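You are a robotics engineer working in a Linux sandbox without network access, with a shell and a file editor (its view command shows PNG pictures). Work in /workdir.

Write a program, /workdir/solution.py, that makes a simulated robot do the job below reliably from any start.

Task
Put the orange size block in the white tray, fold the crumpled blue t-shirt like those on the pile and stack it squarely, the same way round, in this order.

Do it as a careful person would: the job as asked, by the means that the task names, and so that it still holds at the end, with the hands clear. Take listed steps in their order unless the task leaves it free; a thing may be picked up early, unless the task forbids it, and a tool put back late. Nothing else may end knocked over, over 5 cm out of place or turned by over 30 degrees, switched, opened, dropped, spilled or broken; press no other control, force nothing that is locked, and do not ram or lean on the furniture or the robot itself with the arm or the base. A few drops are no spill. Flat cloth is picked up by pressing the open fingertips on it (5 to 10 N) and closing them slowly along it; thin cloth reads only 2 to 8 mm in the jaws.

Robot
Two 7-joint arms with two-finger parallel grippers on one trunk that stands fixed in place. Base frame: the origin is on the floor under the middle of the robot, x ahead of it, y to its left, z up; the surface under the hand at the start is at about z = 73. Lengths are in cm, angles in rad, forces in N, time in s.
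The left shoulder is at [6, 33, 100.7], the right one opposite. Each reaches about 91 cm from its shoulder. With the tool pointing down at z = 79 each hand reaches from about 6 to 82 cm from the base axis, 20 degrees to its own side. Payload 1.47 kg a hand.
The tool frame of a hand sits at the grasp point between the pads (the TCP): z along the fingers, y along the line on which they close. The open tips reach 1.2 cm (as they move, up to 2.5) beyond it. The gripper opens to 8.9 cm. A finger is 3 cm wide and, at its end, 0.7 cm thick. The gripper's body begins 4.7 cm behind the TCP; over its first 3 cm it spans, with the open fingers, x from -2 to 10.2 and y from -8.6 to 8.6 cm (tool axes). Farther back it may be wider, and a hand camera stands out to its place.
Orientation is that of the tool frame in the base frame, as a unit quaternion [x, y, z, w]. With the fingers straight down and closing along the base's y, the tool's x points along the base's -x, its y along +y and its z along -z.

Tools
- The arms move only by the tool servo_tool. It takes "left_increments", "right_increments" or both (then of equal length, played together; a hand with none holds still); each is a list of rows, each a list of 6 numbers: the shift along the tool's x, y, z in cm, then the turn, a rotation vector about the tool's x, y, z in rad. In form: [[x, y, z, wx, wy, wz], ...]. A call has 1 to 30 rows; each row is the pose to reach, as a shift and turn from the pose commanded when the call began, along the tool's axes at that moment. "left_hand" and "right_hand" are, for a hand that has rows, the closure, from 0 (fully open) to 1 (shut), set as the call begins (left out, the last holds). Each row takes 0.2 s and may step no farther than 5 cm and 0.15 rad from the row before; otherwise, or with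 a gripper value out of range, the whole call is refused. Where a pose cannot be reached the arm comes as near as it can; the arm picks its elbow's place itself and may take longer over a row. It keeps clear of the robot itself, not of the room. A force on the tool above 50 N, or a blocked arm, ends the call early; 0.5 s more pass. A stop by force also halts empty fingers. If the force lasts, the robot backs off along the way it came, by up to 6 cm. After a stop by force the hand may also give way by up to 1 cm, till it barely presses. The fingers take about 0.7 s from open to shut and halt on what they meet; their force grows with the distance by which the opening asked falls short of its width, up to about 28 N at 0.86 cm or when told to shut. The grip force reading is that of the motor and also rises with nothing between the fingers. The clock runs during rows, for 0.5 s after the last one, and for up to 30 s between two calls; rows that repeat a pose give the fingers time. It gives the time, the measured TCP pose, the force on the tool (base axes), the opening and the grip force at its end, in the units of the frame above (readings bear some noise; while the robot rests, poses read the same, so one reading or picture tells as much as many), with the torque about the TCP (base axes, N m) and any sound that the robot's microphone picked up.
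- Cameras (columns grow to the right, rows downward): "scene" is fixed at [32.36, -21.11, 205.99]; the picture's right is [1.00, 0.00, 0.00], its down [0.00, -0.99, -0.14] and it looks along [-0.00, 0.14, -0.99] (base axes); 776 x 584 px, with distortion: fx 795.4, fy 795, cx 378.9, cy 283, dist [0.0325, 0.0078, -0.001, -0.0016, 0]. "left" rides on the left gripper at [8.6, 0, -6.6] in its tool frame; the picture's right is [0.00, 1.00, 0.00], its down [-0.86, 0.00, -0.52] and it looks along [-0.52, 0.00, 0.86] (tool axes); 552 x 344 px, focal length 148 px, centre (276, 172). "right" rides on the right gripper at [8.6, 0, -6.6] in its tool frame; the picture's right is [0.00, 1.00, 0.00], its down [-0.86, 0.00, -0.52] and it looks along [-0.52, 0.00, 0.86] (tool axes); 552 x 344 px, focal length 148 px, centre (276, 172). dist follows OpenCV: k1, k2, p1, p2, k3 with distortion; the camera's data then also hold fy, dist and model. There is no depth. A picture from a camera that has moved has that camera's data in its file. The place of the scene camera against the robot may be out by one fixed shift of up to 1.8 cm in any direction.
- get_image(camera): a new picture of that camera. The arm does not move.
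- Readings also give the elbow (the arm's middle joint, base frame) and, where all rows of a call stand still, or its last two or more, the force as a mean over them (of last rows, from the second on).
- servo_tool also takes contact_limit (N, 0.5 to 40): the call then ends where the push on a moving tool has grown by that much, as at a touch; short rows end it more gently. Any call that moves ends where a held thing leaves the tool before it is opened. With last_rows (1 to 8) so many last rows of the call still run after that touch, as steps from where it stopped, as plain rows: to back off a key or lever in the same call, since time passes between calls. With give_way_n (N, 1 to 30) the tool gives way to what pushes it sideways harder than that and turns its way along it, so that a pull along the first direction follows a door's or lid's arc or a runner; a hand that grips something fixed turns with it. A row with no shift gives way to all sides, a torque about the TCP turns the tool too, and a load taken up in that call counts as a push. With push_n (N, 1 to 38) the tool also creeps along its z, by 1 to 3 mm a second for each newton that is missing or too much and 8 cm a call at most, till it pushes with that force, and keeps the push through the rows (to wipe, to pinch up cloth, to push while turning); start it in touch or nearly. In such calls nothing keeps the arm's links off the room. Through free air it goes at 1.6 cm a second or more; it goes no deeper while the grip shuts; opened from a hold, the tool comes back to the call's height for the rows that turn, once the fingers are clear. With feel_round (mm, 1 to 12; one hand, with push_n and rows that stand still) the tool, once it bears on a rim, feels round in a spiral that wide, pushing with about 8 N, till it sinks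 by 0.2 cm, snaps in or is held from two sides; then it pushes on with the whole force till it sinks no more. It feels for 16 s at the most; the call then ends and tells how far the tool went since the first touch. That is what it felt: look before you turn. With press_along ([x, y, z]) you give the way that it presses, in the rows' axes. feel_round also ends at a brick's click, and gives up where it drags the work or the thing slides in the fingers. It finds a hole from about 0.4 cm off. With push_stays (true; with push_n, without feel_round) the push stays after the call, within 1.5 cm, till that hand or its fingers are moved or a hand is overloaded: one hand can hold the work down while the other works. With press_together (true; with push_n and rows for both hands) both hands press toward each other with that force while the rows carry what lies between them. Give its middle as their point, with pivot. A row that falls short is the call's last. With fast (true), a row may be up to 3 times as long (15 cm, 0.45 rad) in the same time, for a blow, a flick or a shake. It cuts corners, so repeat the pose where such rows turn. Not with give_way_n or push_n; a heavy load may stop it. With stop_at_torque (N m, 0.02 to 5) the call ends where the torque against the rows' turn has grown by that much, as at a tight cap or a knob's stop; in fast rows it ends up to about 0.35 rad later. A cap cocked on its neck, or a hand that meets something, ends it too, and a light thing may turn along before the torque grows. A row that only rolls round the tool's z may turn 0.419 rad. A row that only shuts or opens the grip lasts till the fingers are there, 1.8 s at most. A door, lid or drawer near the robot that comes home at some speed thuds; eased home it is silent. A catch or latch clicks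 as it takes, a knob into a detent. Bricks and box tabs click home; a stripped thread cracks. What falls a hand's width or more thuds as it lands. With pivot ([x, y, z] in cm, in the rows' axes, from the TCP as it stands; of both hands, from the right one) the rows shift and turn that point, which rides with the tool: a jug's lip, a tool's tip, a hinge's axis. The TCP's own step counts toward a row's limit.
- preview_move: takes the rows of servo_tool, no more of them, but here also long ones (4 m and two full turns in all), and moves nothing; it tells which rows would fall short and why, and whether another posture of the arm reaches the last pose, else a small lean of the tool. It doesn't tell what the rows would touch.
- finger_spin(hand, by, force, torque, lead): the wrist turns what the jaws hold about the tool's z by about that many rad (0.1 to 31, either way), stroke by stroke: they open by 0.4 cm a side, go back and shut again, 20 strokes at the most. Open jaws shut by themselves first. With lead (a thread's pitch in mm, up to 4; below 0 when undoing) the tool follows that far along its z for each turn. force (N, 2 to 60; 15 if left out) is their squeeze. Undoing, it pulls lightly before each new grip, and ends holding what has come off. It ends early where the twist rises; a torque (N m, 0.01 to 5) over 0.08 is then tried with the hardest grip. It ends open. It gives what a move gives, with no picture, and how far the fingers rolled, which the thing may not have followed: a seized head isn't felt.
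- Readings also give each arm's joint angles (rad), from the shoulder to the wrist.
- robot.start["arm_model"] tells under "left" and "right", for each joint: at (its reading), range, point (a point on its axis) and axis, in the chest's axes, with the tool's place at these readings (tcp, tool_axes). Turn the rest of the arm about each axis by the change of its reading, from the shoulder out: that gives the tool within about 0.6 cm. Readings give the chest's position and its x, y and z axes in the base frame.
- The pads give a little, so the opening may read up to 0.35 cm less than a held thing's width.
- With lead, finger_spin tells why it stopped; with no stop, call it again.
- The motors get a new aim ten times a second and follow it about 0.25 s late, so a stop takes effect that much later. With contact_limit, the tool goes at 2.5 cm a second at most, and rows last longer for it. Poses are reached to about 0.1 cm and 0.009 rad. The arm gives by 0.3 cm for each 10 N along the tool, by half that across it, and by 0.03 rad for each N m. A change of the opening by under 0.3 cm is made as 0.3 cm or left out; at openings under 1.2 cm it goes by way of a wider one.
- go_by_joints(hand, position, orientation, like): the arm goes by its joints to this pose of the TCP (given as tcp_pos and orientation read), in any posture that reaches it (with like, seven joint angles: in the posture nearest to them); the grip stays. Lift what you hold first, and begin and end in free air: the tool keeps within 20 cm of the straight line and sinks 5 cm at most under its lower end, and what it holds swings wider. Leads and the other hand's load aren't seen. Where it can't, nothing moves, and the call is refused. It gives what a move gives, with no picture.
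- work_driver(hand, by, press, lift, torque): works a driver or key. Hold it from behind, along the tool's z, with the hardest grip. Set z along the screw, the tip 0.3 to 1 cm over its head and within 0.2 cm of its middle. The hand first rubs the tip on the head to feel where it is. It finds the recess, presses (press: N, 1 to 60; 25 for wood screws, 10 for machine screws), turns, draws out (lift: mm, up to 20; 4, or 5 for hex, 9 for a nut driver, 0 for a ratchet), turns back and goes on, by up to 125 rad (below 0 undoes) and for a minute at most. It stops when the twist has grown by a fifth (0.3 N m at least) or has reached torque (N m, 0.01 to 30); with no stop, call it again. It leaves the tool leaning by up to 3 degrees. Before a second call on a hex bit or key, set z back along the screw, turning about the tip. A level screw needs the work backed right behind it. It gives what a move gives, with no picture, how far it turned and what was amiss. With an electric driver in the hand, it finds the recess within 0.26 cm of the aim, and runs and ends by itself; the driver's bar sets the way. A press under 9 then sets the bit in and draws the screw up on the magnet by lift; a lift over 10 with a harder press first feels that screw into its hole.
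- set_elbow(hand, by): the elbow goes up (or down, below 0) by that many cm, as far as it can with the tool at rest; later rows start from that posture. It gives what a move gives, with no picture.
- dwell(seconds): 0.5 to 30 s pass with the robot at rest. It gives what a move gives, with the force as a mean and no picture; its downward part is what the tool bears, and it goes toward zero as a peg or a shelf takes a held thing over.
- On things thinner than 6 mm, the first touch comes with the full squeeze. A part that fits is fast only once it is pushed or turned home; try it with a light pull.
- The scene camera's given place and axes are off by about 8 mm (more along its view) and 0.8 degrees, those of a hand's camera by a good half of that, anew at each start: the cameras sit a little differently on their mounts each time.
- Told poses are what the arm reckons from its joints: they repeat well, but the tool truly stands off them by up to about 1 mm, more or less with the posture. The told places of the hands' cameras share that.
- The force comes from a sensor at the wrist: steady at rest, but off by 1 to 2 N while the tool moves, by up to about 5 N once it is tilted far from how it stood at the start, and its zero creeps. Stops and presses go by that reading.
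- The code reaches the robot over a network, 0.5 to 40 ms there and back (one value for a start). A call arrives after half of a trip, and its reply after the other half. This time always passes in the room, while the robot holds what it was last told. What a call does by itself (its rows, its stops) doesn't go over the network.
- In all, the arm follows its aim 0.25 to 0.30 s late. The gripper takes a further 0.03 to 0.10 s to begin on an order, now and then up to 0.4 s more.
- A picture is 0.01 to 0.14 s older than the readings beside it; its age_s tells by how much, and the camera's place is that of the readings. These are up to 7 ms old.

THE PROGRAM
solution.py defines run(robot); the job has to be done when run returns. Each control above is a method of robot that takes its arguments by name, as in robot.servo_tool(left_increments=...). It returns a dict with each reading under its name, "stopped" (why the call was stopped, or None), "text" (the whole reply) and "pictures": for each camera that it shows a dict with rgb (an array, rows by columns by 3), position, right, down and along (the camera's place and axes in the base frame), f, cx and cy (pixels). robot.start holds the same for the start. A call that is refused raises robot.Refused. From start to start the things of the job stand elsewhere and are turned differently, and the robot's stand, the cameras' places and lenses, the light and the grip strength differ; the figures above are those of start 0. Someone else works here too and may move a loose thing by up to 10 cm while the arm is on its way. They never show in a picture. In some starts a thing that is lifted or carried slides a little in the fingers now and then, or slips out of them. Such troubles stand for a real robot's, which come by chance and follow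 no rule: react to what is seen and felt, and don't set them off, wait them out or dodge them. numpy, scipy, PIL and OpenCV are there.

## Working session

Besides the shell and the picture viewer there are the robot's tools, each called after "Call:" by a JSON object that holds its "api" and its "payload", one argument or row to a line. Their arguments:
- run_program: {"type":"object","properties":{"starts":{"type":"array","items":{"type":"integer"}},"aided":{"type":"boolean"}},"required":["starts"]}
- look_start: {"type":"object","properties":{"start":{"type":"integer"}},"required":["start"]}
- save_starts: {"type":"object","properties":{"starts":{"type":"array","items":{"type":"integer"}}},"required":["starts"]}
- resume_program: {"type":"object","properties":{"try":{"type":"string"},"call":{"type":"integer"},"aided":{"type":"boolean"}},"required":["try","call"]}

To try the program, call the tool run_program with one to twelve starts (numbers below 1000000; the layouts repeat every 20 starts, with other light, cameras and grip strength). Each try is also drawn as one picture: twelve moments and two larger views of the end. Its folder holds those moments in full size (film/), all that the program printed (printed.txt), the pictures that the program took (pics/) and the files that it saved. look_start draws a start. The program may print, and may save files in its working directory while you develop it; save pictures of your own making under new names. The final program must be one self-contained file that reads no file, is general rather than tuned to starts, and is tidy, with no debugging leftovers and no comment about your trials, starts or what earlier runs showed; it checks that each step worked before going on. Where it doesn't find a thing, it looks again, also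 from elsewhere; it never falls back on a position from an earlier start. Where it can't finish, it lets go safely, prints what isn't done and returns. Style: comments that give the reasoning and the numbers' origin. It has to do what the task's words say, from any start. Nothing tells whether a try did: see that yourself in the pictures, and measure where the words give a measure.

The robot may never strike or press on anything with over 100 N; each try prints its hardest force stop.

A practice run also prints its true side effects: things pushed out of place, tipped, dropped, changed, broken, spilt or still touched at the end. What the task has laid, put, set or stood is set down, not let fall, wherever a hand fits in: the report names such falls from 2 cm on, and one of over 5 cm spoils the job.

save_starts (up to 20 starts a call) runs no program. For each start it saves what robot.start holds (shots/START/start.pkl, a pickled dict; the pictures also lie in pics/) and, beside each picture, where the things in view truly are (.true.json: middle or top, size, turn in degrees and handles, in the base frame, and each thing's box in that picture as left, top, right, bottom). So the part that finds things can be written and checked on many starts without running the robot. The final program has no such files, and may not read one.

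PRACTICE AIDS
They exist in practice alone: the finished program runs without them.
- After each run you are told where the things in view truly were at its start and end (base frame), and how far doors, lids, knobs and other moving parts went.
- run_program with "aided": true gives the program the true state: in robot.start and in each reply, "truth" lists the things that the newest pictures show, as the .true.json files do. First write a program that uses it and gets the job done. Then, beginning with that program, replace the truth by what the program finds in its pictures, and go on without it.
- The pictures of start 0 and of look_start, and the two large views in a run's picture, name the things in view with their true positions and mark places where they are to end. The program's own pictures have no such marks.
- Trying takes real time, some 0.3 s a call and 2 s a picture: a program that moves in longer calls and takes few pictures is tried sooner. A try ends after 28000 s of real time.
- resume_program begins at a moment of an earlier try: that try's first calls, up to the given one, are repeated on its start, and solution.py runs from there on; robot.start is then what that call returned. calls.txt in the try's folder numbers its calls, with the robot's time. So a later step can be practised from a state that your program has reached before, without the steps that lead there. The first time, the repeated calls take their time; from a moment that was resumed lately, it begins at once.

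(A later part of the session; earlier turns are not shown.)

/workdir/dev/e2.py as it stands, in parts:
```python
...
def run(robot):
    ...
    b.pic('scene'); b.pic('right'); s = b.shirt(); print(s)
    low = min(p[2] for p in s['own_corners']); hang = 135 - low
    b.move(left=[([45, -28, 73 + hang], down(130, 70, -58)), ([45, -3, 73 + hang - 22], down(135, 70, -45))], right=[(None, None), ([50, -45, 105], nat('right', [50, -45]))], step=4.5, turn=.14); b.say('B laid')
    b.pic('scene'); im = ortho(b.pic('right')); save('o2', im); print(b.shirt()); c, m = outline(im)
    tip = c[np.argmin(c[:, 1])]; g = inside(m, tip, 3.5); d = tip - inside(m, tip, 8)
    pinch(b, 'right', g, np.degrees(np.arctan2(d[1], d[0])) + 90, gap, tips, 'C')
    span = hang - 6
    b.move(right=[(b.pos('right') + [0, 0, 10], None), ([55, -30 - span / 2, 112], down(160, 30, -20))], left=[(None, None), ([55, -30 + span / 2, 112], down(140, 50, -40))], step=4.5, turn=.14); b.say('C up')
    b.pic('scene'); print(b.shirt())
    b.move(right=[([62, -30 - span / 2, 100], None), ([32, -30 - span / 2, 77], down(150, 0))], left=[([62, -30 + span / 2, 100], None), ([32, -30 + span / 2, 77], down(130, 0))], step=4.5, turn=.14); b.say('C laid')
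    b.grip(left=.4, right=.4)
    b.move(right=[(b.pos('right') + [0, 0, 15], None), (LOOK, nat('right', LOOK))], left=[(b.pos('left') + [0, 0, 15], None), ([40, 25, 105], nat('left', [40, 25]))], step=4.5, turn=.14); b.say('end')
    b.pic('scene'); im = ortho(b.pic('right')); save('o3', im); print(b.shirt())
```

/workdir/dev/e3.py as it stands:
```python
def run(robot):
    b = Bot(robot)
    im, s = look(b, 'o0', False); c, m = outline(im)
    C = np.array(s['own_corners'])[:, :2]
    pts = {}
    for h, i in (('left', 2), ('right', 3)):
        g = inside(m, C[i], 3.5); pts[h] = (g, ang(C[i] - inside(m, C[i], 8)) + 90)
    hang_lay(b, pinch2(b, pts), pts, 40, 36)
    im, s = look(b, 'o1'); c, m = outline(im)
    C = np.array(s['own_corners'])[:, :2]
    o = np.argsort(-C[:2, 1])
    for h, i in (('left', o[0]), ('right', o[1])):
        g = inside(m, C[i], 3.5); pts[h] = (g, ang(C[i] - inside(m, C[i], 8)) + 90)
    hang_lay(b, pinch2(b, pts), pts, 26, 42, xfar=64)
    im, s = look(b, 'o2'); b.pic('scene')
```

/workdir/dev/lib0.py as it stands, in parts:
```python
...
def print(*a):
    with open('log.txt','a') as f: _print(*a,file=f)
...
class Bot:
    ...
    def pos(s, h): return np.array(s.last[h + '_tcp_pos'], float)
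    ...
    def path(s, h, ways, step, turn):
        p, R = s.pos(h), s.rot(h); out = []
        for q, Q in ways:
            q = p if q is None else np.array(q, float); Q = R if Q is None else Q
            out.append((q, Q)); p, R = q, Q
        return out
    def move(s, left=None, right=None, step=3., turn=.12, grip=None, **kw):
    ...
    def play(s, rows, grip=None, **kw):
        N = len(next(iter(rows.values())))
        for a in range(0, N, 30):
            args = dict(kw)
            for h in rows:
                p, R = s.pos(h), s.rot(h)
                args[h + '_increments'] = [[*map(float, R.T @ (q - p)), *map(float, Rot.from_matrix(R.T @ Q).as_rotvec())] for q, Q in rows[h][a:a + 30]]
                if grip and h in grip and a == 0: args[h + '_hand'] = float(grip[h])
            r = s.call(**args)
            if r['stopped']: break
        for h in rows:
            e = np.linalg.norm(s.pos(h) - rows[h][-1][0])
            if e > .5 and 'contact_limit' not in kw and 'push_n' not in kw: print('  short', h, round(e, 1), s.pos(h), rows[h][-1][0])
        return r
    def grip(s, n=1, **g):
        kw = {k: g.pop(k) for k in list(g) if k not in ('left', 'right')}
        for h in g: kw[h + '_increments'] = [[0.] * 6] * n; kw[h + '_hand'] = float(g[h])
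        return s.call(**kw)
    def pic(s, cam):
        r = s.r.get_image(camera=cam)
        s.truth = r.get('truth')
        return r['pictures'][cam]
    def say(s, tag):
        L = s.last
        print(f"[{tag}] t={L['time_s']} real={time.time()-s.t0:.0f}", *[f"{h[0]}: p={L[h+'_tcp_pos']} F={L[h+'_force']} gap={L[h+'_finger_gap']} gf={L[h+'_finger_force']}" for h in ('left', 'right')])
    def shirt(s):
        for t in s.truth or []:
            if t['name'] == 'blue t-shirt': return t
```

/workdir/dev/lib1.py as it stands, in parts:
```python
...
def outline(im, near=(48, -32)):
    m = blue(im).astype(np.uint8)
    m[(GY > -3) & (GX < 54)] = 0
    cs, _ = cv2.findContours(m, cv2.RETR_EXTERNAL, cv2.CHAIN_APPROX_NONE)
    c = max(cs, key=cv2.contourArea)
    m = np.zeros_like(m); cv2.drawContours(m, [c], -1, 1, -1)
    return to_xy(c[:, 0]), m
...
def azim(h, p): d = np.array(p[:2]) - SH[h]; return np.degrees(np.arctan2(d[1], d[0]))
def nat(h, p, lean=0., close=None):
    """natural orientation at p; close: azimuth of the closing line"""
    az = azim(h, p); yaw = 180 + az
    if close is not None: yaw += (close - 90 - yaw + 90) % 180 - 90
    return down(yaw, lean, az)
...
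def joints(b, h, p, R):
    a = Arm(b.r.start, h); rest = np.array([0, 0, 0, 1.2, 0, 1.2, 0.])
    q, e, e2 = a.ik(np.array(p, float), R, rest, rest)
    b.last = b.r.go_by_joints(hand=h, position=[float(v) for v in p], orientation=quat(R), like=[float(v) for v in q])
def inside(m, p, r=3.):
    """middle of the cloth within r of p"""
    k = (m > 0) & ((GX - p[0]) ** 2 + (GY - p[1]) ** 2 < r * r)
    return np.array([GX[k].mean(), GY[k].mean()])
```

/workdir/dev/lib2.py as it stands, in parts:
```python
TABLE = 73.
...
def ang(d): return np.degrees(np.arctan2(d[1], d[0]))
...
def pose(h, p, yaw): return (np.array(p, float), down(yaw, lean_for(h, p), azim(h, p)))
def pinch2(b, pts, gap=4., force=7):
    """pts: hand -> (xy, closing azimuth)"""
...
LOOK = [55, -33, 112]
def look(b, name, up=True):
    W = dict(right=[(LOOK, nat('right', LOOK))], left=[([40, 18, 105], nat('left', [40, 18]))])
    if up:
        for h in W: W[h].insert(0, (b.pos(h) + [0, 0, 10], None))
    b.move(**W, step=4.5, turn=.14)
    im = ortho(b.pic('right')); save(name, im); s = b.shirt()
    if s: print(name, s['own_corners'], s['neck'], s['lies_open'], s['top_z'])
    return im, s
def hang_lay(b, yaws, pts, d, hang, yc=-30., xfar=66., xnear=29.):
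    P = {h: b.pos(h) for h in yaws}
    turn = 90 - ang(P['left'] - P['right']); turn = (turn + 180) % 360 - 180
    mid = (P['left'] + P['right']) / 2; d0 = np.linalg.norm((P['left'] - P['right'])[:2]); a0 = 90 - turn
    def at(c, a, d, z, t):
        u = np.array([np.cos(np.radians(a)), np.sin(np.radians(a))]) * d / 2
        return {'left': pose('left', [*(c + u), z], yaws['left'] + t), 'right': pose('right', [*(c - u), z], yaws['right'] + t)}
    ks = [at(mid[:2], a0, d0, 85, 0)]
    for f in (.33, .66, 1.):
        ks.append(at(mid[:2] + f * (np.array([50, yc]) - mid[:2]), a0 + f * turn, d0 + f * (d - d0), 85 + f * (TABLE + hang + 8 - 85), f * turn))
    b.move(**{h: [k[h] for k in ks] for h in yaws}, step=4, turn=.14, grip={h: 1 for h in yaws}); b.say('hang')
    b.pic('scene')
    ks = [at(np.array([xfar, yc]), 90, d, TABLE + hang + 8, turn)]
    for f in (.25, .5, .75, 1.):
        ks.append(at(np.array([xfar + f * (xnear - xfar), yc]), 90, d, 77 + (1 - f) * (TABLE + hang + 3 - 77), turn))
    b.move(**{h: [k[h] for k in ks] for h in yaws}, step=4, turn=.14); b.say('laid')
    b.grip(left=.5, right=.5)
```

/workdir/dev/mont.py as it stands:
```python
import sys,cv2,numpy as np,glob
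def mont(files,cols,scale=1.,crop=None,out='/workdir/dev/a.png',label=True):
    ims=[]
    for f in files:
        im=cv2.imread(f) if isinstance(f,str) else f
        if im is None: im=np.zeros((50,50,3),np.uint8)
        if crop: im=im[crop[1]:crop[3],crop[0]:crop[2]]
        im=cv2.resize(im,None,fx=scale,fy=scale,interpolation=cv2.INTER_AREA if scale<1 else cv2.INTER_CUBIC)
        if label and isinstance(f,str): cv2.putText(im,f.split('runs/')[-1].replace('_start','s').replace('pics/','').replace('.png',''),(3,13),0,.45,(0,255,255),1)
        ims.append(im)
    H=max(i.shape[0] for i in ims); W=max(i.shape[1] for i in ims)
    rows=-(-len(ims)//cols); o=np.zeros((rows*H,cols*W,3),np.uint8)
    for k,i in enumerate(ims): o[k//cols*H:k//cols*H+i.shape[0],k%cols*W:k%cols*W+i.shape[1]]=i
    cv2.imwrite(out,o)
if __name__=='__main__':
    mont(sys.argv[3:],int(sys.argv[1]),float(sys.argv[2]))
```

View /workdir/dev/b.png

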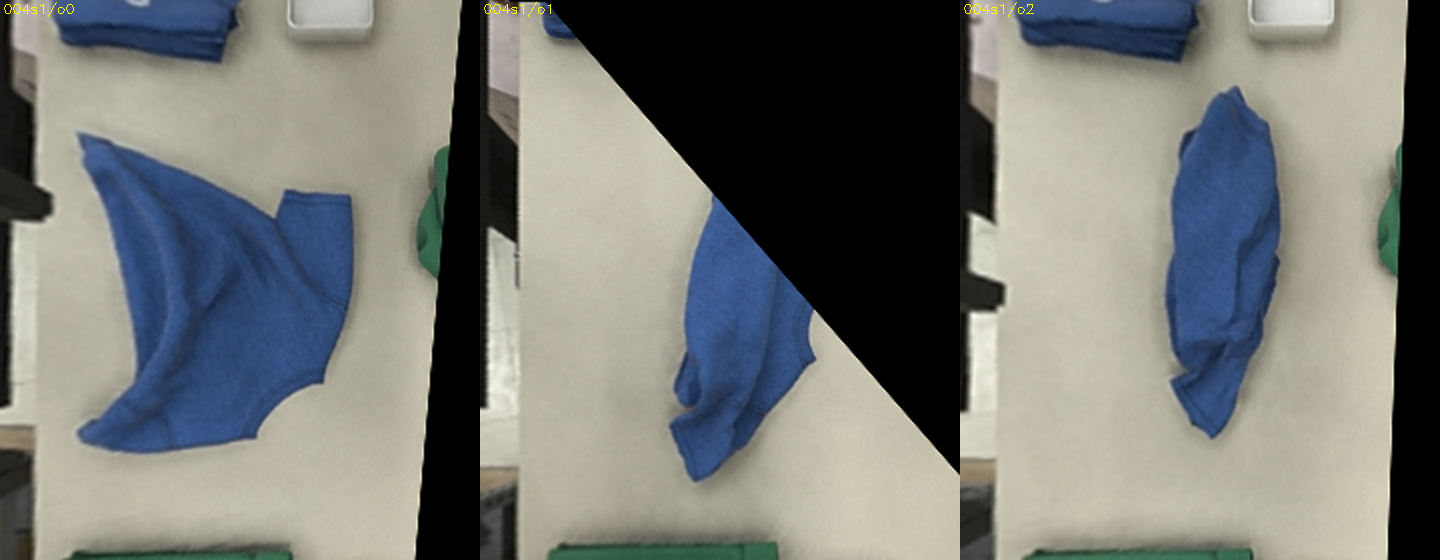

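```bash
cd /workdir/dev; python3 - <<'EOF'
s=open('lib0.py').read()
s=s.replace("print('  short', h, round(e, 1), s.pos(h), rows[h][-1][0])","print('  short', h, round(e, 1), s.pos(h), rows[h][-1][0], s.last[h + '_joint angles'], [l for l in s.last['text'].split('\\n') if 'reach' in l or 'row' in l])")
open('lib0.py','w').write(s)
EOF
cat > e4.py <<'EOF'
def run(robot):
    b = Bot(robot)
    def J(t): print(t, b.last['time_s'], b.last['left_joint angles'], b.last['left_elbow'], '|', b.last['right_joint angles'], b.last['right_elbow'])
    joints(b, 'left', [40, 25, 105], nat('left', [40, 25])); J('home')
    joints(b, 'right', LOOK, nat('right', LOOK)); J('home')
    for rep in range(2):
        for L, R in [([60, -10, 90], [45, -52, 90]), ([60, -10, 76], [33, -52, 76]), ([60, -10, 90], [33, -52, 90]), ([50, -10, 117], [50, -50, 117]), ([66, -10, 117], [66, -50, 117]), ([48, -10, 97], [48, -50, 97]), ([29, -10, 77], [29, -50, 77]), ([29, -10, 90], [29, -50, 90]), ([40, 18, 105], LOOK)]:
            for k in range(2):
                b.move(left=pose('left', L, 180 + azim('left', L)), right=pose('right', R, 180 + azim('right', R)), step=4.5, turn=.14); J(f'{L} {R}')
                if np.linalg.norm(b.pos('right') - R) < .5 and np.linalg.norm(b.pos('left') - L) < .5: break
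    print(b.last['text'])
    r = robot.preview_move(right_increments=[[0, 0, -40, 0, 0, 0]]); print(r['text'], r.keys())
    r = robot.set_elbow(hand='right', by=10); b.last = r; print(r['text'])
EOF
cat lib0.py kin.py lib1.py lib2.py e4.py > ../solution.py
```

```text
(no output)
```

Call:
{"api": "run_program", "payload": {
  "starts": [1]
}}

```text
start 1: the program ran to its end; ended at 49 s after 22 calls; force stops 0; side effects: none; picture: runs/005_start1/film.png
truly, at the start (base frame, cm): orange size block middle [34.5, 7.4, 78.6], turned -88.0 degrees; team tee tray top [60.3, 10.2, 73.4], turned -90.0 degrees; blue t-shirt middle [47.5, -31.4, 76.2], its own corners (two of the hem, then the upper outer ends) [[48.5, -27.1, 73.1], [50.4, -32.0, 73.2], [48.7, -42.7, 73.1], [42.1, -27.6, 73.1]], the middle of its top edge [47.3, -34.9, 77.3], 19% lying open; folded blue t-shirt middle [39.1, 7.7, 76.1], turned -91.0 degrees; folded blue t-shirt middle [39.0, 6.7, 74.0], turned -94.0 degrees; white tray middle [60.3, 10.2, 74.1], turned -90.0 degrees
truly, at the end (base frame, cm): orange size block middle [34.5, 7.4, 78.6], turned -88.0 degrees; team tee tray top [60.3, 10.2, 73.4], turned -90.0 degrees; blue t-shirt middle [47.5, -31.4, 76.2], its own corners (two of the hem, then the upper outer ends) [[48.5, -27.1, 73.1], [50.4, -32.0, 73.2], [48.7, -42.7, 73.1], [42.1, -27.6, 73.1]], the middle of its top edge [47.3, -34.9, 77.3], 19% lying open; folded blue t-shirt middle [39.1, 7.7, 76.1], turned -91.0 degrees; folded blue t-shirt middle [39.0, 6.7, 74.0], turned -94.0 degrees; white tray middle [60.3, 10.2, 74.1], turned -90.0 degrees
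```

```bash
cd /workdir; d=$(ls -d runs/* | tail -1); echo $d; cut -c1-400 $d/log.txt | grep -v "_force\|_torque\|chest\|finger"
```

```text
runs/005_start1
home 3.5 [0.124, -0.442, 0.086, 2.225, 0.04, 1.358, -0.038] [-1.78, 33.5, 129.39] | [-1.037, -0.604, 0.682, 2.065, 0.365, 1.569, 2.693] [2.1, -19.91, 127.11]
home 7.3 [0.124, -0.442, 0.086, 2.225, 0.04, 1.358, -0.038] [-1.78, 33.5, 129.39] | [-0.25, 0.063, 0.264, 1.531, -0.017, 1.55, 0.014] [13.01, -33.39, 129.58]
[60, -10, 90] [45, -52, 90] 9.9 [0.494, 0.791, 0.295, 1.14, -0.234, 1.141, 0.11] [26.7, 20.09, 117.72] | [-0.466, -0.037, 0.01, 2.286, 0.007, 0.892, -0.009] [9.69, -34.81, 130.2]
[60, -10, 76] [33, -52, 76] 11.6 [0.522, 1.012, 0.255, 1.138, -0.262, 0.977, 0.124] [29.19, 18.09, 111.89] | [-0.536, 0.023, -0.075, 2.751, -0.002, 0.372, 0.003] [10.9, -36.39, 129.9]
[60, -10, 90] [33, -52, 90] 13.1 [0.494, 0.782, 0.288, 1.154, -0.218, 1.131, 0.101] [26.6, 20.2, 117.99] | [-0.534, -0.398, -0.073, 2.634, -0.04, 0.899, 0.035] [0.19, -30.0, 129.7]
[50, -10, 117] [50, -50, 117] 15.4 [0.513, 0.342, 0.374, 1.124, -0.152, 1.417, 0.075] [17.6, 24.28, 126.69] | [-0.393, 0.051, 0.021, 1.396, 0.002, 1.698, -0.002] [12.31, -35.49, 129.71]
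[66, -10, 117] [66, -50, 117] 16.9 [0.422, 0.469, 0.293, 1.154, -0.19, 0.845, 0.091] [21.6, 24.3, 124.49] | [-0.318, 0.326, 0.059, 1.138, -0.026, 1.367, 0.01] [19.7, -37.21, 126.8]
[48, -10, 97] [48, -50, 97] 18.7 [0.527, 0.471, 0.354, 1.433, -0.164, 1.26, 0.103] [20.4, 22.51, 124.6] | [-0.377, -0.056, -0.005, 2.1, 0.003, 1.094, 0.003] [9.3, -34.39, 130.29]
[29, -10, 77] [29, -50, 77] 21.4 [0.653, 0.415, 0.422, 2.171, -0.284, 0.607, 0.197] [17.5, 21.41, 125.59] | [-0.586, -0.148, -0.054, 2.897, -0.023, 0.4, 0.017] [6.6, -33.71, 130.52]
[29, -10, 90] [29, -50, 90] 23.4 [0.585, 0.152, 0.515, 2.082, -0.096, 0.929, 0.068] [11.99, 25.89, 128.99] | [-0.585, -0.571, -0.049, 2.761, -0.035, 0.948, 0.03] [-3.7, -26.9, 128.2]
[40, 18, 105] [55, -33, 112] 26.6 [0.248, -0.367, 0.143, 2.161, 0.054, 1.351, -0.044] [0.29, 33.7, 129.9] | [-0.243, 0.054, 0.255, 1.538, -0.016, 1.548, 0.016] [12.81, -33.29, 129.7]
[60, -10, 90] [45, -52, 90] 30.0 [0.51, 0.775, 0.265, 1.159, -0.211, 1.124, 0.096] [26.39, 19.99, 118.09] | [-0.457, -0.03, 0.003, 2.278, -0.002, 0.899, -0.003] [10.0, -34.9, 130.11]
[60, -10, 76] [33, -52, 76] 32.3 [0.534, 1.011, 0.229, 1.136, -0.232, 0.983, 0.11] [29.1, 17.91, 111.91] | [-0.525, 0.028, -0.082, 2.752, 0.009, 0.354, 0.002] [11.01, -36.4, 129.8]
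[60, -10, 90] [33, -52, 90] 34.5 [0.515, 0.784, 0.257, 1.147, -0.199, 1.133, 0.094] [26.49, 19.91, 117.91] | [-0.585, -0.393, -0.028, 2.628, -0.012, 0.904, 0.012] [0.59, -29.61, 129.81]
[50, -10, 117] [50, -50, 117] 37.5 [0.529, 0.326, 0.342, 1.147, -0.133, 1.401, 0.07] [17.3, 24.4, 126.9] | [-0.442, 0.04, 0.072, 1.407, 0.002, 1.695, -0.003] [12.01, -35.38, 129.8]
[66, -10, 117] [66, -50, 117] 39.0 [0.442, 0.473, 0.265, 1.143, -0.169, 0.853, 0.079] [21.6, 24.12, 124.51] | [-0.356, 0.328, 0.11, 1.14, -0.044, 1.365, 0.017] [19.71, -37.5, 126.8]
[48, -10, 97] [48, -50, 97] 41.8 [0.55, 0.473, 0.328, 1.426, -0.152, 1.262, 0.093] [20.3, 22.32, 124.48] | [-0.422, -0.059, 0.04, 2.098, 0.0, 1.096, 0.002] [9.3, -34.29, 130.29]
[29, -10, 77] [29, -50, 77] 44.6 [0.649, 0.422, 0.428, 2.157, -0.295, 0.62, 0.204] [17.69, 21.4, 125.49] | [-0.55, -0.15, -0.093, 2.901, -0.045, 0.393, 0.038] [6.41, -33.8, 130.49]
[29, -10, 90] [29, -50, 90] 45.7 [0.574, 0.147, 0.525, 2.089, -0.096, 0.923, 0.07] [11.88, 26.0, 129.01] | [-0.609, -0.578, -0.031, 2.766, -0.019, 0.948, 0.01] [-3.62, -26.48, 128.09]
[40, 18, 105] [55, -33, 112] 48.1 [0.237, -0.372, 0.148, 2.166, 0.056, 1.342, -0.045] [0.19, 33.62, 129.92] | [-0.265, 0.072, 0.278, 1.522, -0.021, 1.553, 0.019] [13.29, -33.5, 129.59]
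time_s: 48.1
left_tcp_pos: [39.99, 18.0, 105.04]
left_orientation: [0.979, -0.203, 0.001, 0.0]
left_joint angles: [0.237, -0.372, 0.148, 2.166, 0.056, 1.342, -0.045]
left_elbow: [0.19, 33.62, 129.92]
right_tcp_pos: [55.18, -33.16, 111.94]
right_orientation: [1.0, -0.004, -0.001, 0.0]
right_joint angles: [-0.265, 0.072, 0.278, 1.522, -0.021, 1.553, 0.019]
right_elbow: [13.29, -33.5, 129.59]
left joints allow a turn about the tool's z of: [3.142, -4.189]
right joints allow a turn about the tool's z of: [2.967, -2.967]
right hand would fall short: row 1 (row 1: the arm is stretched; short by 26.2 cm and 0.0 rad; no clear posture reaches the last pose from here) dict_keys(['stopped', 'text', 'right hand would fall short', 'pictures'])
time_s: 49.0
left_tcp_pos: [39.97, 17.99, 104.97]
left_orientation: [0.979, -0.203, 0.0, -0.001]
left_joint angles: [0.237, -0.372, 0.15, 2.168, 0.054, 1.34, -0.044]
left_elbow: [0.19, 33.62, 129.92]
right_tcp_pos: [55.17, -33.17, 111.99]
right_orientation: [1.0, -0.004, -0.001, 0.0]
right_joint angles: [-0.265, 0.07, 0.276, 1.522, -0.019, 1.553, 0.019]
right_elbow: [13.2, -33.49, 129.61]
right hand out of reach, approached as far as the arm can: row 1
```

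```bash
cd /workdir/dev; cat > e4.py <<'EOF'
def run(robot):
    b = Bot(robot)
    def J(t): print(t, b.last['time_s'], b.last['left_joint angles'], b.last['left_elbow'], '|', b.last['right_joint angles'], b.last['right_elbow'])
    J('start'); print(robot.start['text'][-600:])
    for k in range(3):
        b.move(right=(LOOK, nat('right', LOOK))); J('again')
    b.move(right=([50, -50, 100], nat('right', [50, -50]))); J('x')
    b.move(right=([50, -50, 117], nat('right', [50, -50]))); J('x')
    joints(b, 'right', LOOK, nat('right', LOOK)); J('home')
EOF
cat lib0.py kin.py lib1.py lib2.py e4.py > ../solution.py
```

```text
(no output)
```

Call:
{"api": "resume_program", "payload": {
  "try": "003_start1",
  "call": 32
}}

```text
start 1: the program ran to its end; ended at 70 s after 6 calls; force stops 0; side effects: none; picture: runs/006_start1/film.png
truly, at the start (base frame, cm): orange size block middle [34.5, 7.4, 78.6], turned -88.0 degrees; team tee tray top [60.3, 10.2, 73.4], turned -90.0 degrees; blue t-shirt middle [47.5, -31.4, 76.2], its own corners (two of the hem, then the upper outer ends) [[48.5, -27.1, 73.1], [50.4, -32.0, 73.2], [48.7, -42.7, 73.1], [42.1, -27.6, 73.1]], the middle of its top edge [47.3, -34.9, 77.3], 19% lying open; folded blue t-shirt middle [39.1, 7.7, 76.1], turned -91.0 degrees; folded blue t-shirt middle [39.0, 6.7, 74.0], turned -94.0 degrees; white tray middle [60.3, 10.2, 74.1], turned -90.0 degrees
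truly, at the end (base frame, cm): orange size block middle [34.5, 7.4, 78.6], turned -88.0 degrees; team tee tray top [60.3, 10.2, 73.4], turned -90.0 degrees; blue t-shirt middle [44.4, -31.0, 74.1], its own corners (two of the hem, then the upper outer ends) [[49.6, -25.1, 73.2], [32.1, -14.1, 73.1], [62.1, -20.7, 73.1], [31.8, -48.2, 73.7]], the middle of its top edge [54.7, -44.2, 73.2], 58% lying open; folded blue t-shirt middle [39.1, 7.7, 76.1], turned -91.0 degrees; folded blue t-shirt middle [39.0, 6.7, 74.0], turned -94.0 degrees; white tray middle [60.3, 10.2, 74.1], turned -90.0 degrees
```

```bash
cd /workdir; d=$(ls -d runs/* | tail -1); echo $d; cut -c1-500 $d/log.txt | grep -v "_force\|_torque\|chest\|finger"
```

```text
runs/006_start1
start 59.8 [0.583, -0.456, -0.202, 2.271, -0.089, 1.312, 0.131] [-0.28, 38.4, 129.29] | [-2.988, -0.546, 2.728, 0.97, -2.925, -1.655, 3.035] [25.4, -32.1, 123.2]
taken
  short right 5.1 [ 51.41 -35.12 109.12] [ 55. -33. 112.] [-2.986, -0.553, 2.724, 0.962, -2.922, -1.658, 3.037] ['right hand out of reach, approached as far as the arm can: row 1 (row 1: joint 1, 6, 7 at its end (1 is at the shoulder); short by 2.4 cm and 0.035 rad)']
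again 60.5 [0.583, -0.454, -0.201, 2.269, -0.089, 1.312, 0.133] [-0.28, 38.4, 129.29] | [-2.986, -0.553, 2.724, 0.962, -2.922, -1.658, 3.037] [25.6, -32.1, 123.08]
  short right 4.9 [ 51.52 -34.98 109.17] [ 55. -33. 112.] [-3.0, -0.546, 2.761, 0.962, -2.939, -1.649, 3.044] ['right hand out of reach, approached as far as the arm can: row 1 (row 1: joint 1, 6, 7 at its end (1 is at the shoulder); short by 2.4 cm and 0.035 rad)']
again 61.3 [0.583, -0.454, -0.201, 2.271, -0.089, 1.312, 0.133] [-0.28, 38.4, 129.29] | [-3.0, -0.546, 2.761, 0.962, -2.939, -1.649, 3.044] [25.51, -32.2, 123.19]
  short right 4.7 [ 51.63 -34.87 109.25] [ 55. -33. 112.] [-3.0, -0.552, 2.761, 0.949, -2.937, -1.655, 3.046] ['right hand out of reach, approached as far as the arm can: row 1 (row 1: joint 1, 6, 7 at its end (1 is at the shoulder); short by 2.4 cm and 0.035 rad)']
again 62.1 [0.583, -0.454, -0.201, 2.271, -0.089, 1.312, 0.133] [-0.28, 38.4, 129.29] | [-3.0, -0.552, 2.761, 0.949, -2.937, -1.655, 3.046] [25.59, -32.21, 123.1]
x 63.8 [0.583, -0.452, -0.201, 2.267, -0.089, 1.312, 0.131] [-0.2, 38.41, 129.3] | [-2.978, -0.731, 2.094, 1.232, -2.524, -1.504, 2.709] [28.0, -34.02, 120.8]
  short right 11.3 [ 49.91 -49.95 105.72] [ 50. -50. 117.] [-3.065, -0.717, 2.142, 1.021, -2.557, -1.658, 2.784] ['right hand out of reach, approached as far as the arm can: row 3 (row 3: joint 1, 6 at its end (1 is at the shoulder); short by 2.8 cm and 0.0 rad)']
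x 65.0 [0.583, -0.45, -0.201, 2.267, -0.089, 1.312, 0.131] [-0.2, 38.41, 129.3] | [-3.065, -0.717, 2.142, 1.021, -2.557, -1.658, 2.784] [27.71, -35.81, 120.89]
home 69.7 [0.583, -0.45, -0.201, 2.267, -0.089, 1.312, 0.131] [-0.2, 38.41, 129.3] | [-0.031, 0.059, 0.033, 1.532, -0.003, 1.548, 0.0] [13.0, -33.01, 129.61]
```

```bash
cd /workdir/dev; sed -i "s/    im, s = look(b, 'o0', False)/    joints(b, 'right', LOOK, nat('right', LOOK)); im, s = look(b, 'o0', False)/" e3.py; cat lib0.py kin.py lib1.py lib2.py e3.py > ../solution.py
```

```text
(no output)
```

Call:
{"api": "resume_program", "payload": {
  "try": "003_start1",
  "call": 32,
  "aided": true
}}

```text
start 1: the program ran to its end; ended at 110 s after 22 calls; force stops 0; side effects: none; picture: runs/007_start1/film.png
truly, at the start (base frame, cm): orange size block middle [34.5, 7.4, 78.6], turned -88.0 degrees; team tee tray top [60.3, 10.2, 73.4], turned -90.0 degrees; blue t-shirt middle [47.5, -31.4, 76.2], its own corners (two of the hem, then the upper outer ends) [[48.5, -27.1, 73.1], [50.4, -32.0, 73.2], [48.7, -42.7, 73.1], [42.1, -27.6, 73.1]], the middle of its top edge [47.3, -34.9, 77.3], 19% lying open; folded blue t-shirt middle [39.1, 7.7, 76.1], turned -91.0 degrees; folded blue t-shirt middle [39.0, 6.7, 74.0], turned -94.0 degrees; white tray middle [60.3, 10.2, 74.1], turned -90.0 degrees
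truly, at the end (base frame, cm): orange size block middle [34.5, 7.4, 78.6], turned -88.0 degrees; team tee tray top [60.3, 10.2, 73.4], turned -90.0 degrees; blue t-shirt middle [42.0, -29.6, 74.3], its own corners (two of the hem, then the upper outer ends) [[29.9, -43.3, 74.7], [30.2, -17.8, 75.3], [52.6, -14.7, 73.3], [51.9, -45.6, 73.1]], the middle of its top edge [56.8, -29.5, 73.6], 57% lying open; folded blue t-shirt middle [39.1, 7.7, 76.1], turned -91.0 degrees; folded blue t-shirt middle [39.0, 6.7, 74.0], turned -94.0 degrees; white tray middle [60.3, 10.2, 74.1], turned -90.0 degrees
```

```bash
cd /workdir; d=$(ls -d runs/* | tail -1); echo $d; cut -c1-300 $d/log.txt; python3 -c "
import sys,glob; sys.path.insert(0,'dev')
from mont import *
mont(sorted(glob.glob('$d/o*.png'))[1:],3,2.5,(20,100,260,380),'dev/b.png')"; python3 dev/mont.py 3 0.6 $(ls $d/pics/*scene.png | tail -3)
```

```text
runs/007_start1
o0 [[49.6, -25.1, 73.2], [32.1, -14.1, 73.1], [62.1, -20.7, 73.1], [31.8, -48.2, 73.7]] [54.7, -44.2, 73.2] 0.58 77.5
[over] t=69.2 real=17 l: p=[61.18, -20.6, 76.72] F=[0.5, -0.1, 0.5] gap=4.04 gf=0.1 r: p=[32.91, -48.62, 76.25] F=[0.2, 0.0, 0.1] gap=3.96 gf=0.2
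[pressed] t=70.4 real=27 l: p=[61.22, -20.92, 75.99] F=[0.1, 0.9, 3.6] gap=4.04 gf=0.4 r: p=[33.04, -48.58, 75.82] F=[-1.2, 0.8, 6.3] gap=4.04 gf=0.7
[shut] t=72.6 real=54 l: p=[61.29, -21.24, 76.01] F=[-0.3, 1.5, 7.1] gap=0.4 gf=22.5 r: p=[33.06, -48.56, 75.95] F=[-0.7, 1.6, 7.2] gap=0.48 gf=22.0
  short left 0.5 [ 50.01 -10.06 116.49] [ 50. -10. 117.] [1.026, 0.342, -0.351, 1.133, 0.134, 1.412, 0.031] []
[hang] t=76.4 real=97 l: p=[50.01, -10.06, 116.49] F=[0.3, -0.2, -0.2] gap=0.36 gf=22.2 r: p=[49.82, -49.85, 116.72] F=[-0.1, 0.4, -0.4] gap=0.48 gf=22.2
[laid] t=81.4 real=145 l: p=[29.0, -9.99, 76.93] F=[0.4, 0.0, 0.2] gap=0.36 gf=21.9 r: p=[28.86, -49.86, 77.17] F=[-0.3, 0.0, 0.1] gap=0.48 gf=22.2
o1 [[56.0, -42.9, 73.2], [54.5, -17.2, 73.2], [28.5, -7.5, 73.4], [29.5, -51.8, 74.8]] [40.2, -30.4, 73.9] 0.65 76.6
[over] t=89.6 real=171 l: p=[53.8, -17.81, 76.2] F=[0.3, 0.0, 0.0] gap=4.04 gf=0.1 r: p=[55.16, -42.19, 76.09] F=[-0.1, 0.1, -0.2] gap=3.96 gf=0.1
[pressed] t=90.7 real=178 l: p=[53.9, -17.92, 75.69] F=[-0.5, 1.2, 4.9] gap=4.04 gf=0.5 r: p=[55.27, -42.17, 75.63] F=[-1.7, 0.3, 7.3] gap=4.0 gf=1.2
[shut] t=96.5 real=214 l: p=[53.93, -18.1, 75.76] F=[-0.4, -1.0, 7.1] gap=0.44 gf=6.5 r: p=[55.39, -42.1, 75.72] F=[-0.3, 1.5, 6.3] gap=0.48 gf=21.6
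  short left 0.8 [ 50.06 -17.28 122.24] [ 50. -17. 123.] [1.157, 0.325, -0.415, 1.148, 0.171, 1.114, 0.6] []
[hang] t=100.1 real=237 l: p=[50.06, -17.28, 122.24] F=[0.5, -2.1, -0.7] gap=0.4 gf=6.2 r: p=[49.94, -42.91, 122.55] F=[0.3, 2.2, -0.7] gap=0.48 gf=22.1
[laid] t=104.9 real=266 l: p=[29.33, -17.03, 77.1] F=[0.4, -4.1, 0.5] gap=0.4 gf=6.2 r: p=[28.98, -42.83, 76.94] F=[0.8, 3.9, -0.2] gap=0.48 gf=22.2
o2 [[29.9, -43.3, 74.7], [30.2, -17.8, 75.3], [52.6, -14.7, 73.3], [51.9, -45.6, 73.1]] [56.8, -29.5, 73.6] 0.57 77.5
```

View /workdir/dev/b.png

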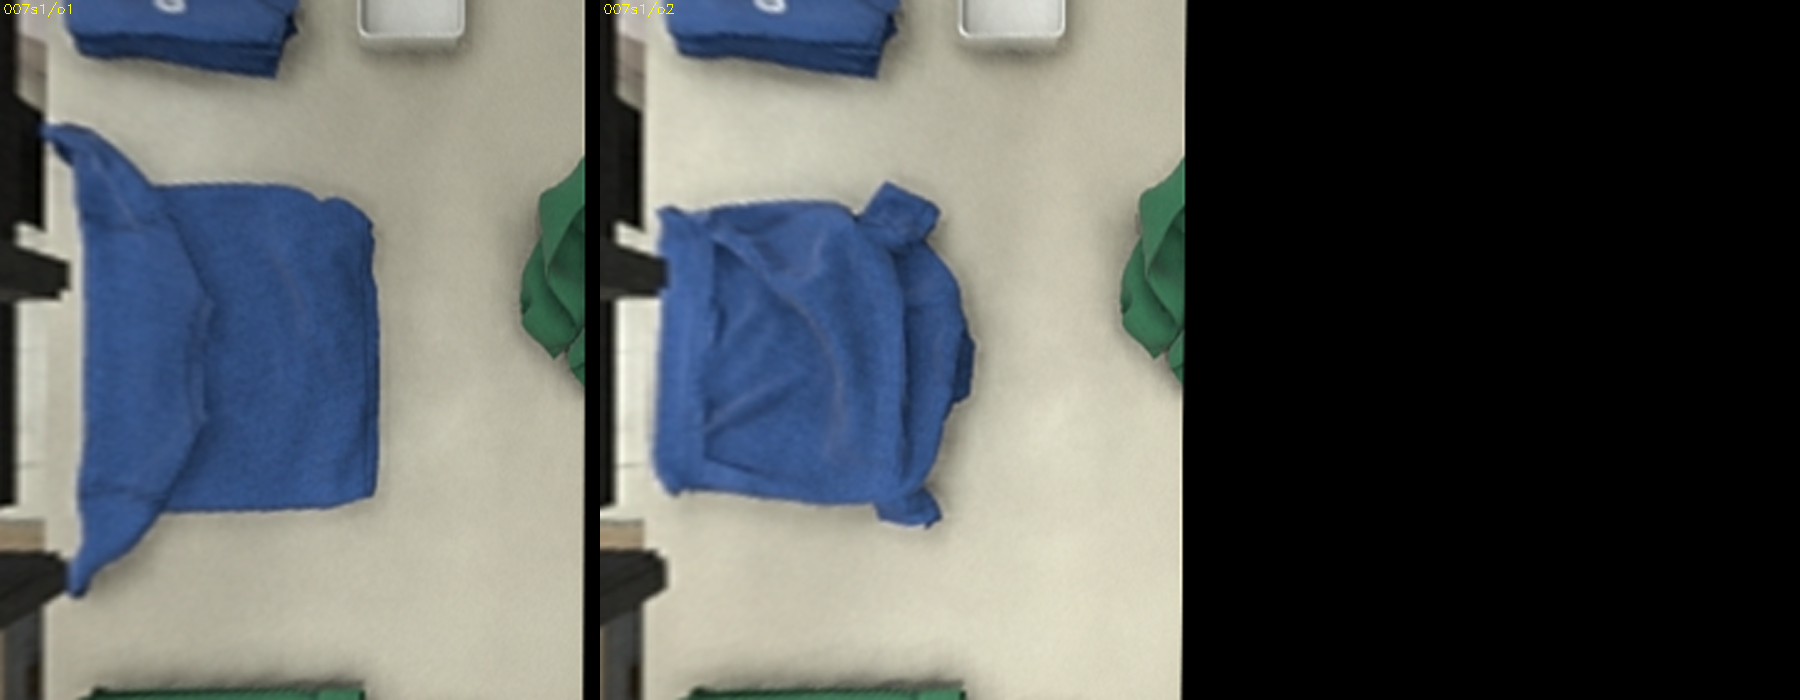

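```bash
cd /workdir; d=runs/007_start1; ls $d/pics $d/film | tr '\n' ' '; python3 -c "
import sys,glob; sys.path.insert(0,'dev')
from mont import *
fs=sorted(glob.glob('$d/pics/*scene.png'))[-3:]
mont(fs+['runs/003_start3/pics/037_scene.png'],2,1,None,'dev/a.png')
a=cv2.imread('runs/003_start3/pics/037_scene.png')[80:340,140:400]
b=cv2.imread('runs/003_start0/pics/066_scene.png')[324:584,440:700]
mont([a,b],2,3,None,'dev/b.png')
"
```

```text
runs/007_start1/film: 00_60s.png 01_65s.png 02_70s.png 03_76s.png 04_76s.png 05_83s.png 06_90s.png 07_96s.png 08_100s.png 09_107s.png 10_110s.png 11_110s.png  runs/007_start1/pics: 042_right.json 042_right.png 046_right.json 046_right.png 053_scene.json 053_scene.png 058_right.json 058_right.png 065_scene.json 065_scene.png 070_right.json 070_right.png 071_scene.json 071_scene.png 
```

View /workdir/dev/a.png

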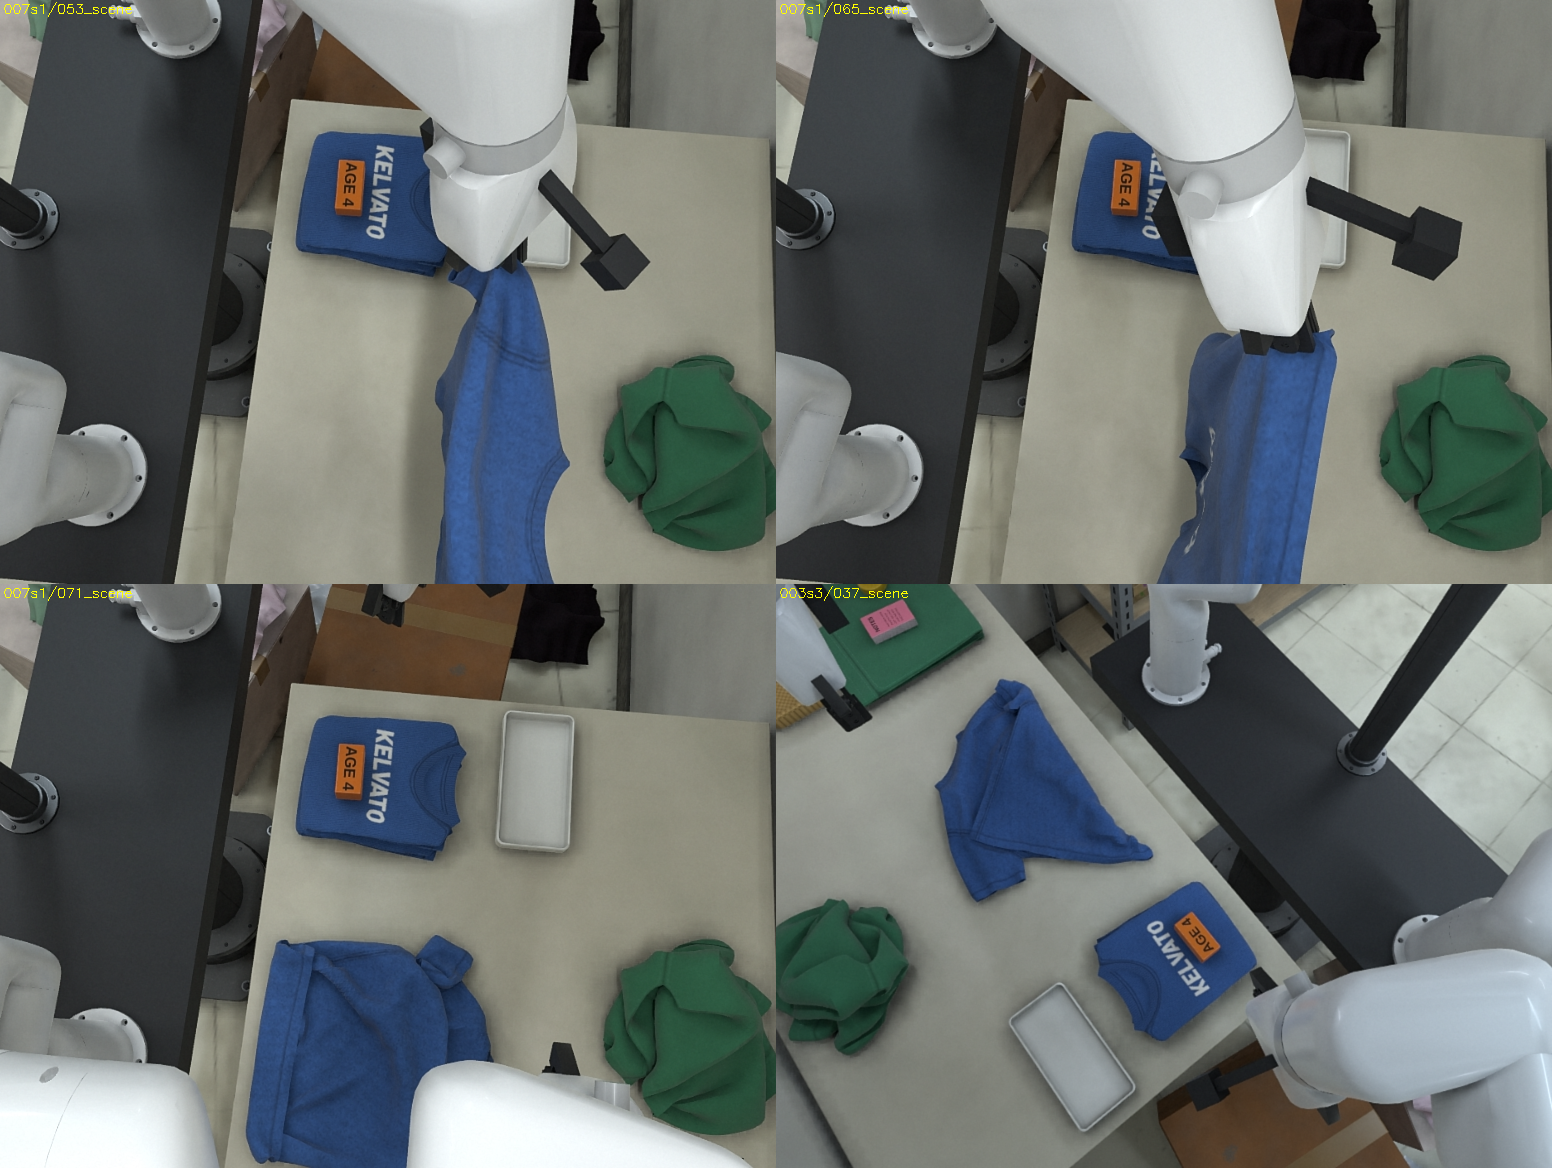

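View /workdir/dev/b.png

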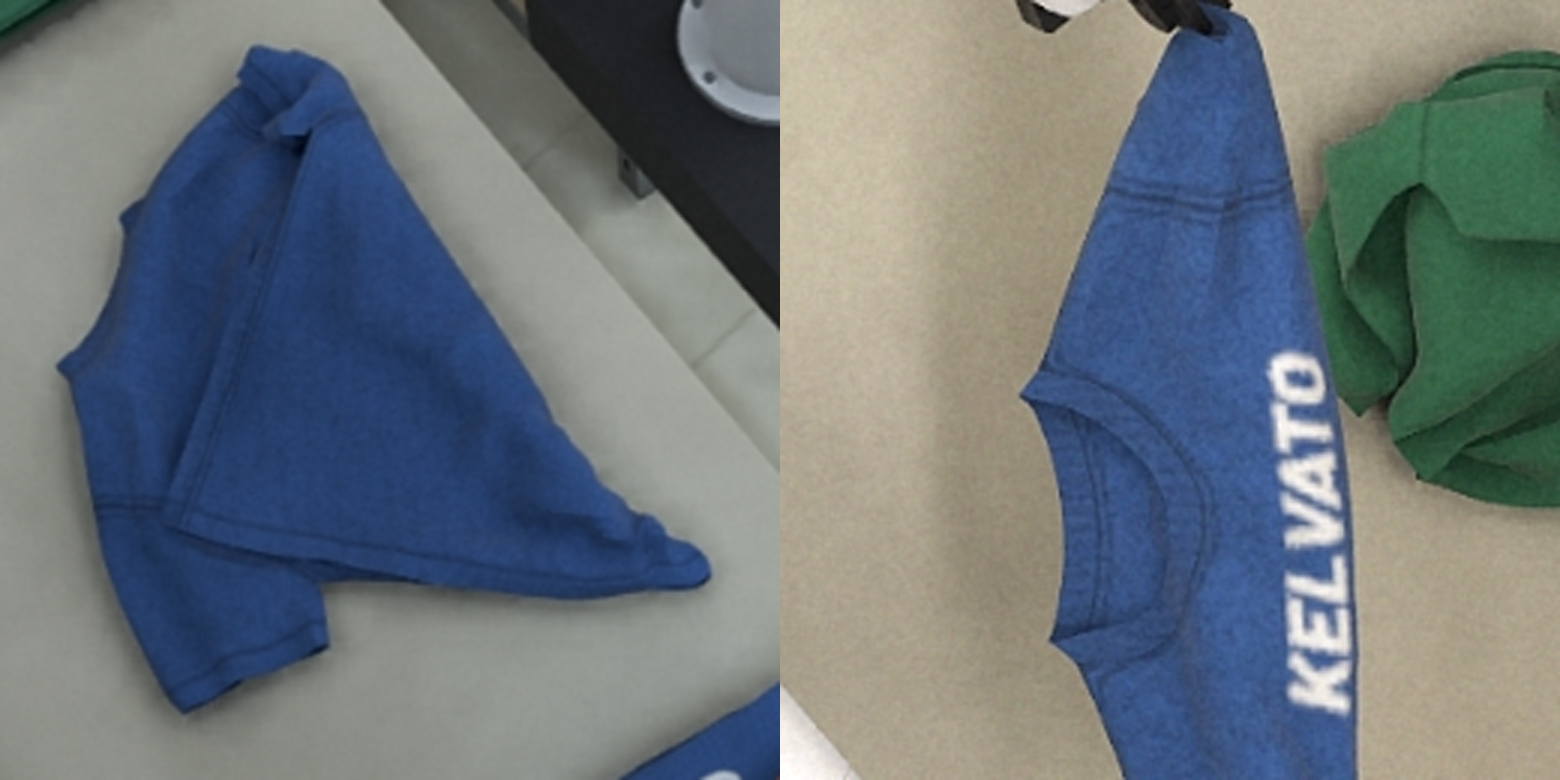

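```bash
cd /workdir/dev; python3 - <<'EOF'
s=open('lib2.py').read()
i=s.index("    b.pic('scene')\n    ks = [at(np.array([xfar")
s=s[:i]+'''    b.pic('scene'); print(b.shirt())
    sg = np.sign(x1 - x0)
    ks = [at(np.array([x0, yc]), 90, d, TABLE + 2.5 + hang + 1.5, turn), at(np.array([x0 + 3 * sg, yc]), 90, d, TABLE + 2.5 + hang - 1, turn)]
    for f in (.25, .5, .75, 1.):
        ks.append(at(np.array([x0 + 3 * sg + f * (x1 - x0 - 5 * sg), yc]), 90, d, 77 + (1 - f) * (TABLE + 1.5 + hang - 77), turn))
    ks.append(at(np.array([x1, yc]), 90, d + 1, 76.3, turn))
    b.move(**{h: [k[h] for k in ks] for h in yaws}, step=4, turn=.14); b.say('laid')
    b.grip(left=.5, right=.5)
'''
s=s.replace("xfar=66., xnear=29.","x0=66., x1=29.").replace("np.array([50, yc])","np.array([(45 + x0) / 2, yc])")
open('lib2.py','w').write(s)
EOF
cat > e3.py <<'EOF'
def run(robot):
    b = Bot(robot)
    joints(b, 'right', LOOK, nat('right', LOOK)); im, s = look(b, 'o0', False); c, m = outline(im)
    C = np.array(s['own_corners'])[:, :2]
    pts = {}
    for h, i in (('left', 2), ('right', 3)):
        g = inside(m, C[i], 3.5); pts[h] = (g, ang(C[i] - inside(m, C[i], 8)) + 90)
    hang_lay(b, pinch2(b, pts), pts, 42, 31, yc=-28, x0=23, x1=59)
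    im, s = look(b, 'o1'); b.pic('scene')
EOF
cat lib0.py kin.py lib1.py lib2.py e3.py > ../solution.py
cat > show.sh <<'EOF'
#!/bin/bash
# show.sh: log and ortho pictures of the newest run
cd /workdir; d=${1:-$(ls -d runs/* | tail -1)}; echo $d; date; cut -c1-${W:-330} $d/log.txt | grep -v "^\[over\|^\[pressed"; python3 -c "
import sys,glob; sys.path.insert(0,'dev')
from mont import *
f=sorted(glob.glob('$d/o*.png'))[${S:-0}:]
mont(f,min(len(f),4),${Z:-1.7},(20,100,260,380),'dev/b.png')"
EOF
chmod +x show.sh
```

```text
(no output)
```

Call:
{"api": "resume_program", "payload": {
  "try": "003_start1",
  "call": 32,
  "aided": true
}}

```text
start 1: the program ran to its end; ended at 85 s after 13 calls; force stops 0; side effects: none; picture: runs/008_start1/film.png
truly, at the start (base frame, cm): orange size block middle [34.5, 7.4, 78.6], turned -88.0 degrees; team tee tray top [60.3, 10.2, 73.4], turned -90.0 degrees; blue t-shirt middle [47.5, -31.4, 76.2], its own corners (two of the hem, then the upper outer ends) [[48.5, -27.1, 73.1], [50.4, -32.0, 73.2], [48.7, -42.7, 73.1], [42.1, -27.6, 73.1]], the middle of its top edge [47.3, -34.9, 77.3], 19% lying open; folded blue t-shirt middle [39.1, 7.7, 76.1], turned -91.0 degrees; folded blue t-shirt middle [39.0, 6.7, 74.0], turned -94.0 degrees; white tray middle [60.3, 10.2, 74.1], turned -90.0 degrees
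truly, at the end (base frame, cm): orange size block middle [34.5, 7.4, 78.6], turned -88.0 degrees; team tee tray top [60.3, 10.2, 73.4], turned -90.0 degrees; blue t-shirt middle [51.1, -28.3, 73.7], its own corners (two of the hem, then the upper outer ends) [[32.3, -44.4, 74.4], [30.1, -14.9, 73.7], [58.5, -4.4, 73.5], [60.2, -51.2, 73.4]], the middle of its top edge [55.4, -28.4, 73.2], 74% lying open; folded blue t-shirt middle [39.1, 7.7, 76.1], turned -91.0 degrees; folded blue t-shirt middle [39.0, 6.7, 74.0], turned -94.0 degrees; white tray middle [60.3, 10.2, 74.1], turned -90.0 degrees
```

```bash
S=1 Z=3 /workdir/dev/show.sh; cat /workdir/runs/008*/calls.txt | tail -3
```

```text
runs/008_start1
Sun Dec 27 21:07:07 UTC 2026
o0 [[49.6, -25.1, 73.2], [32.1, -14.1, 73.1], [62.1, -20.7, 73.1], [31.8, -48.2, 73.7]] [54.7, -44.2, 73.2] 0.58 77.5
[shut] t=72.6 real=46 l: p=[61.29, -21.24, 76.01] F=[-0.3, 1.5, 7.1] gap=0.4 gf=22.5 r: p=[33.06, -48.56, 75.95] F=[-0.7, 1.6, 7.2] gap=0.48 gf=22.0
  short left 0.5 [ 33.95  -7.05 111.47] [ 34.  -7. 112.] [1.178, 0.058, -0.229, 1.55, 0.016, 1.543, 0.272] []
[hang] t=76.2 real=78 l: p=[33.95, -7.05, 111.47] F=[0.1, -0.9, -0.3] gap=0.36 gf=22.2 r: p=[33.87, -48.8, 111.78] F=[-0.2, 1.4, -0.6] gap=0.48 gf=22.2
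{'name': 'blue t-shirt', 'centre': [34.4, -27.9, 99.7], 'corners': [[33.0, -51.3, 109.5], [33.8, -5.6, 108.7], [32.3, -4.8, 109.5], [32.4, -51.7, 109.8]], 'top_z': 111.7, 'own_corners': [[36.5, -42.3, 80.2], [33.2, -14.7, 79.7], [32.8, -5.2, 108.9], [33.1, -50.0, 109.8]], 'lies_open': 0.19, 'neck': [38.9, -28.9, 101.4]}
[laid] t=80.1 real=113 l: p=[58.97, -6.51, 76.4] F=[-0.5, -1.7, 1.0] gap=0.36 gf=21.9 r: p=[59.02, -49.41, 76.25] F=[-0.2, 2.2, 1.3] gap=0.48 gf=22.2
o1 [[32.3, -44.4, 74.4], [30.1, -14.9, 73.7], [58.5, -4.4, 73.5], [60.2, -51.2, 73.4]] [55.4, -28.4, 73.2] 0.74 75.7
43 85.1 s servo_tool
44 85.1 s get_image
45 85.1 s get_image
```

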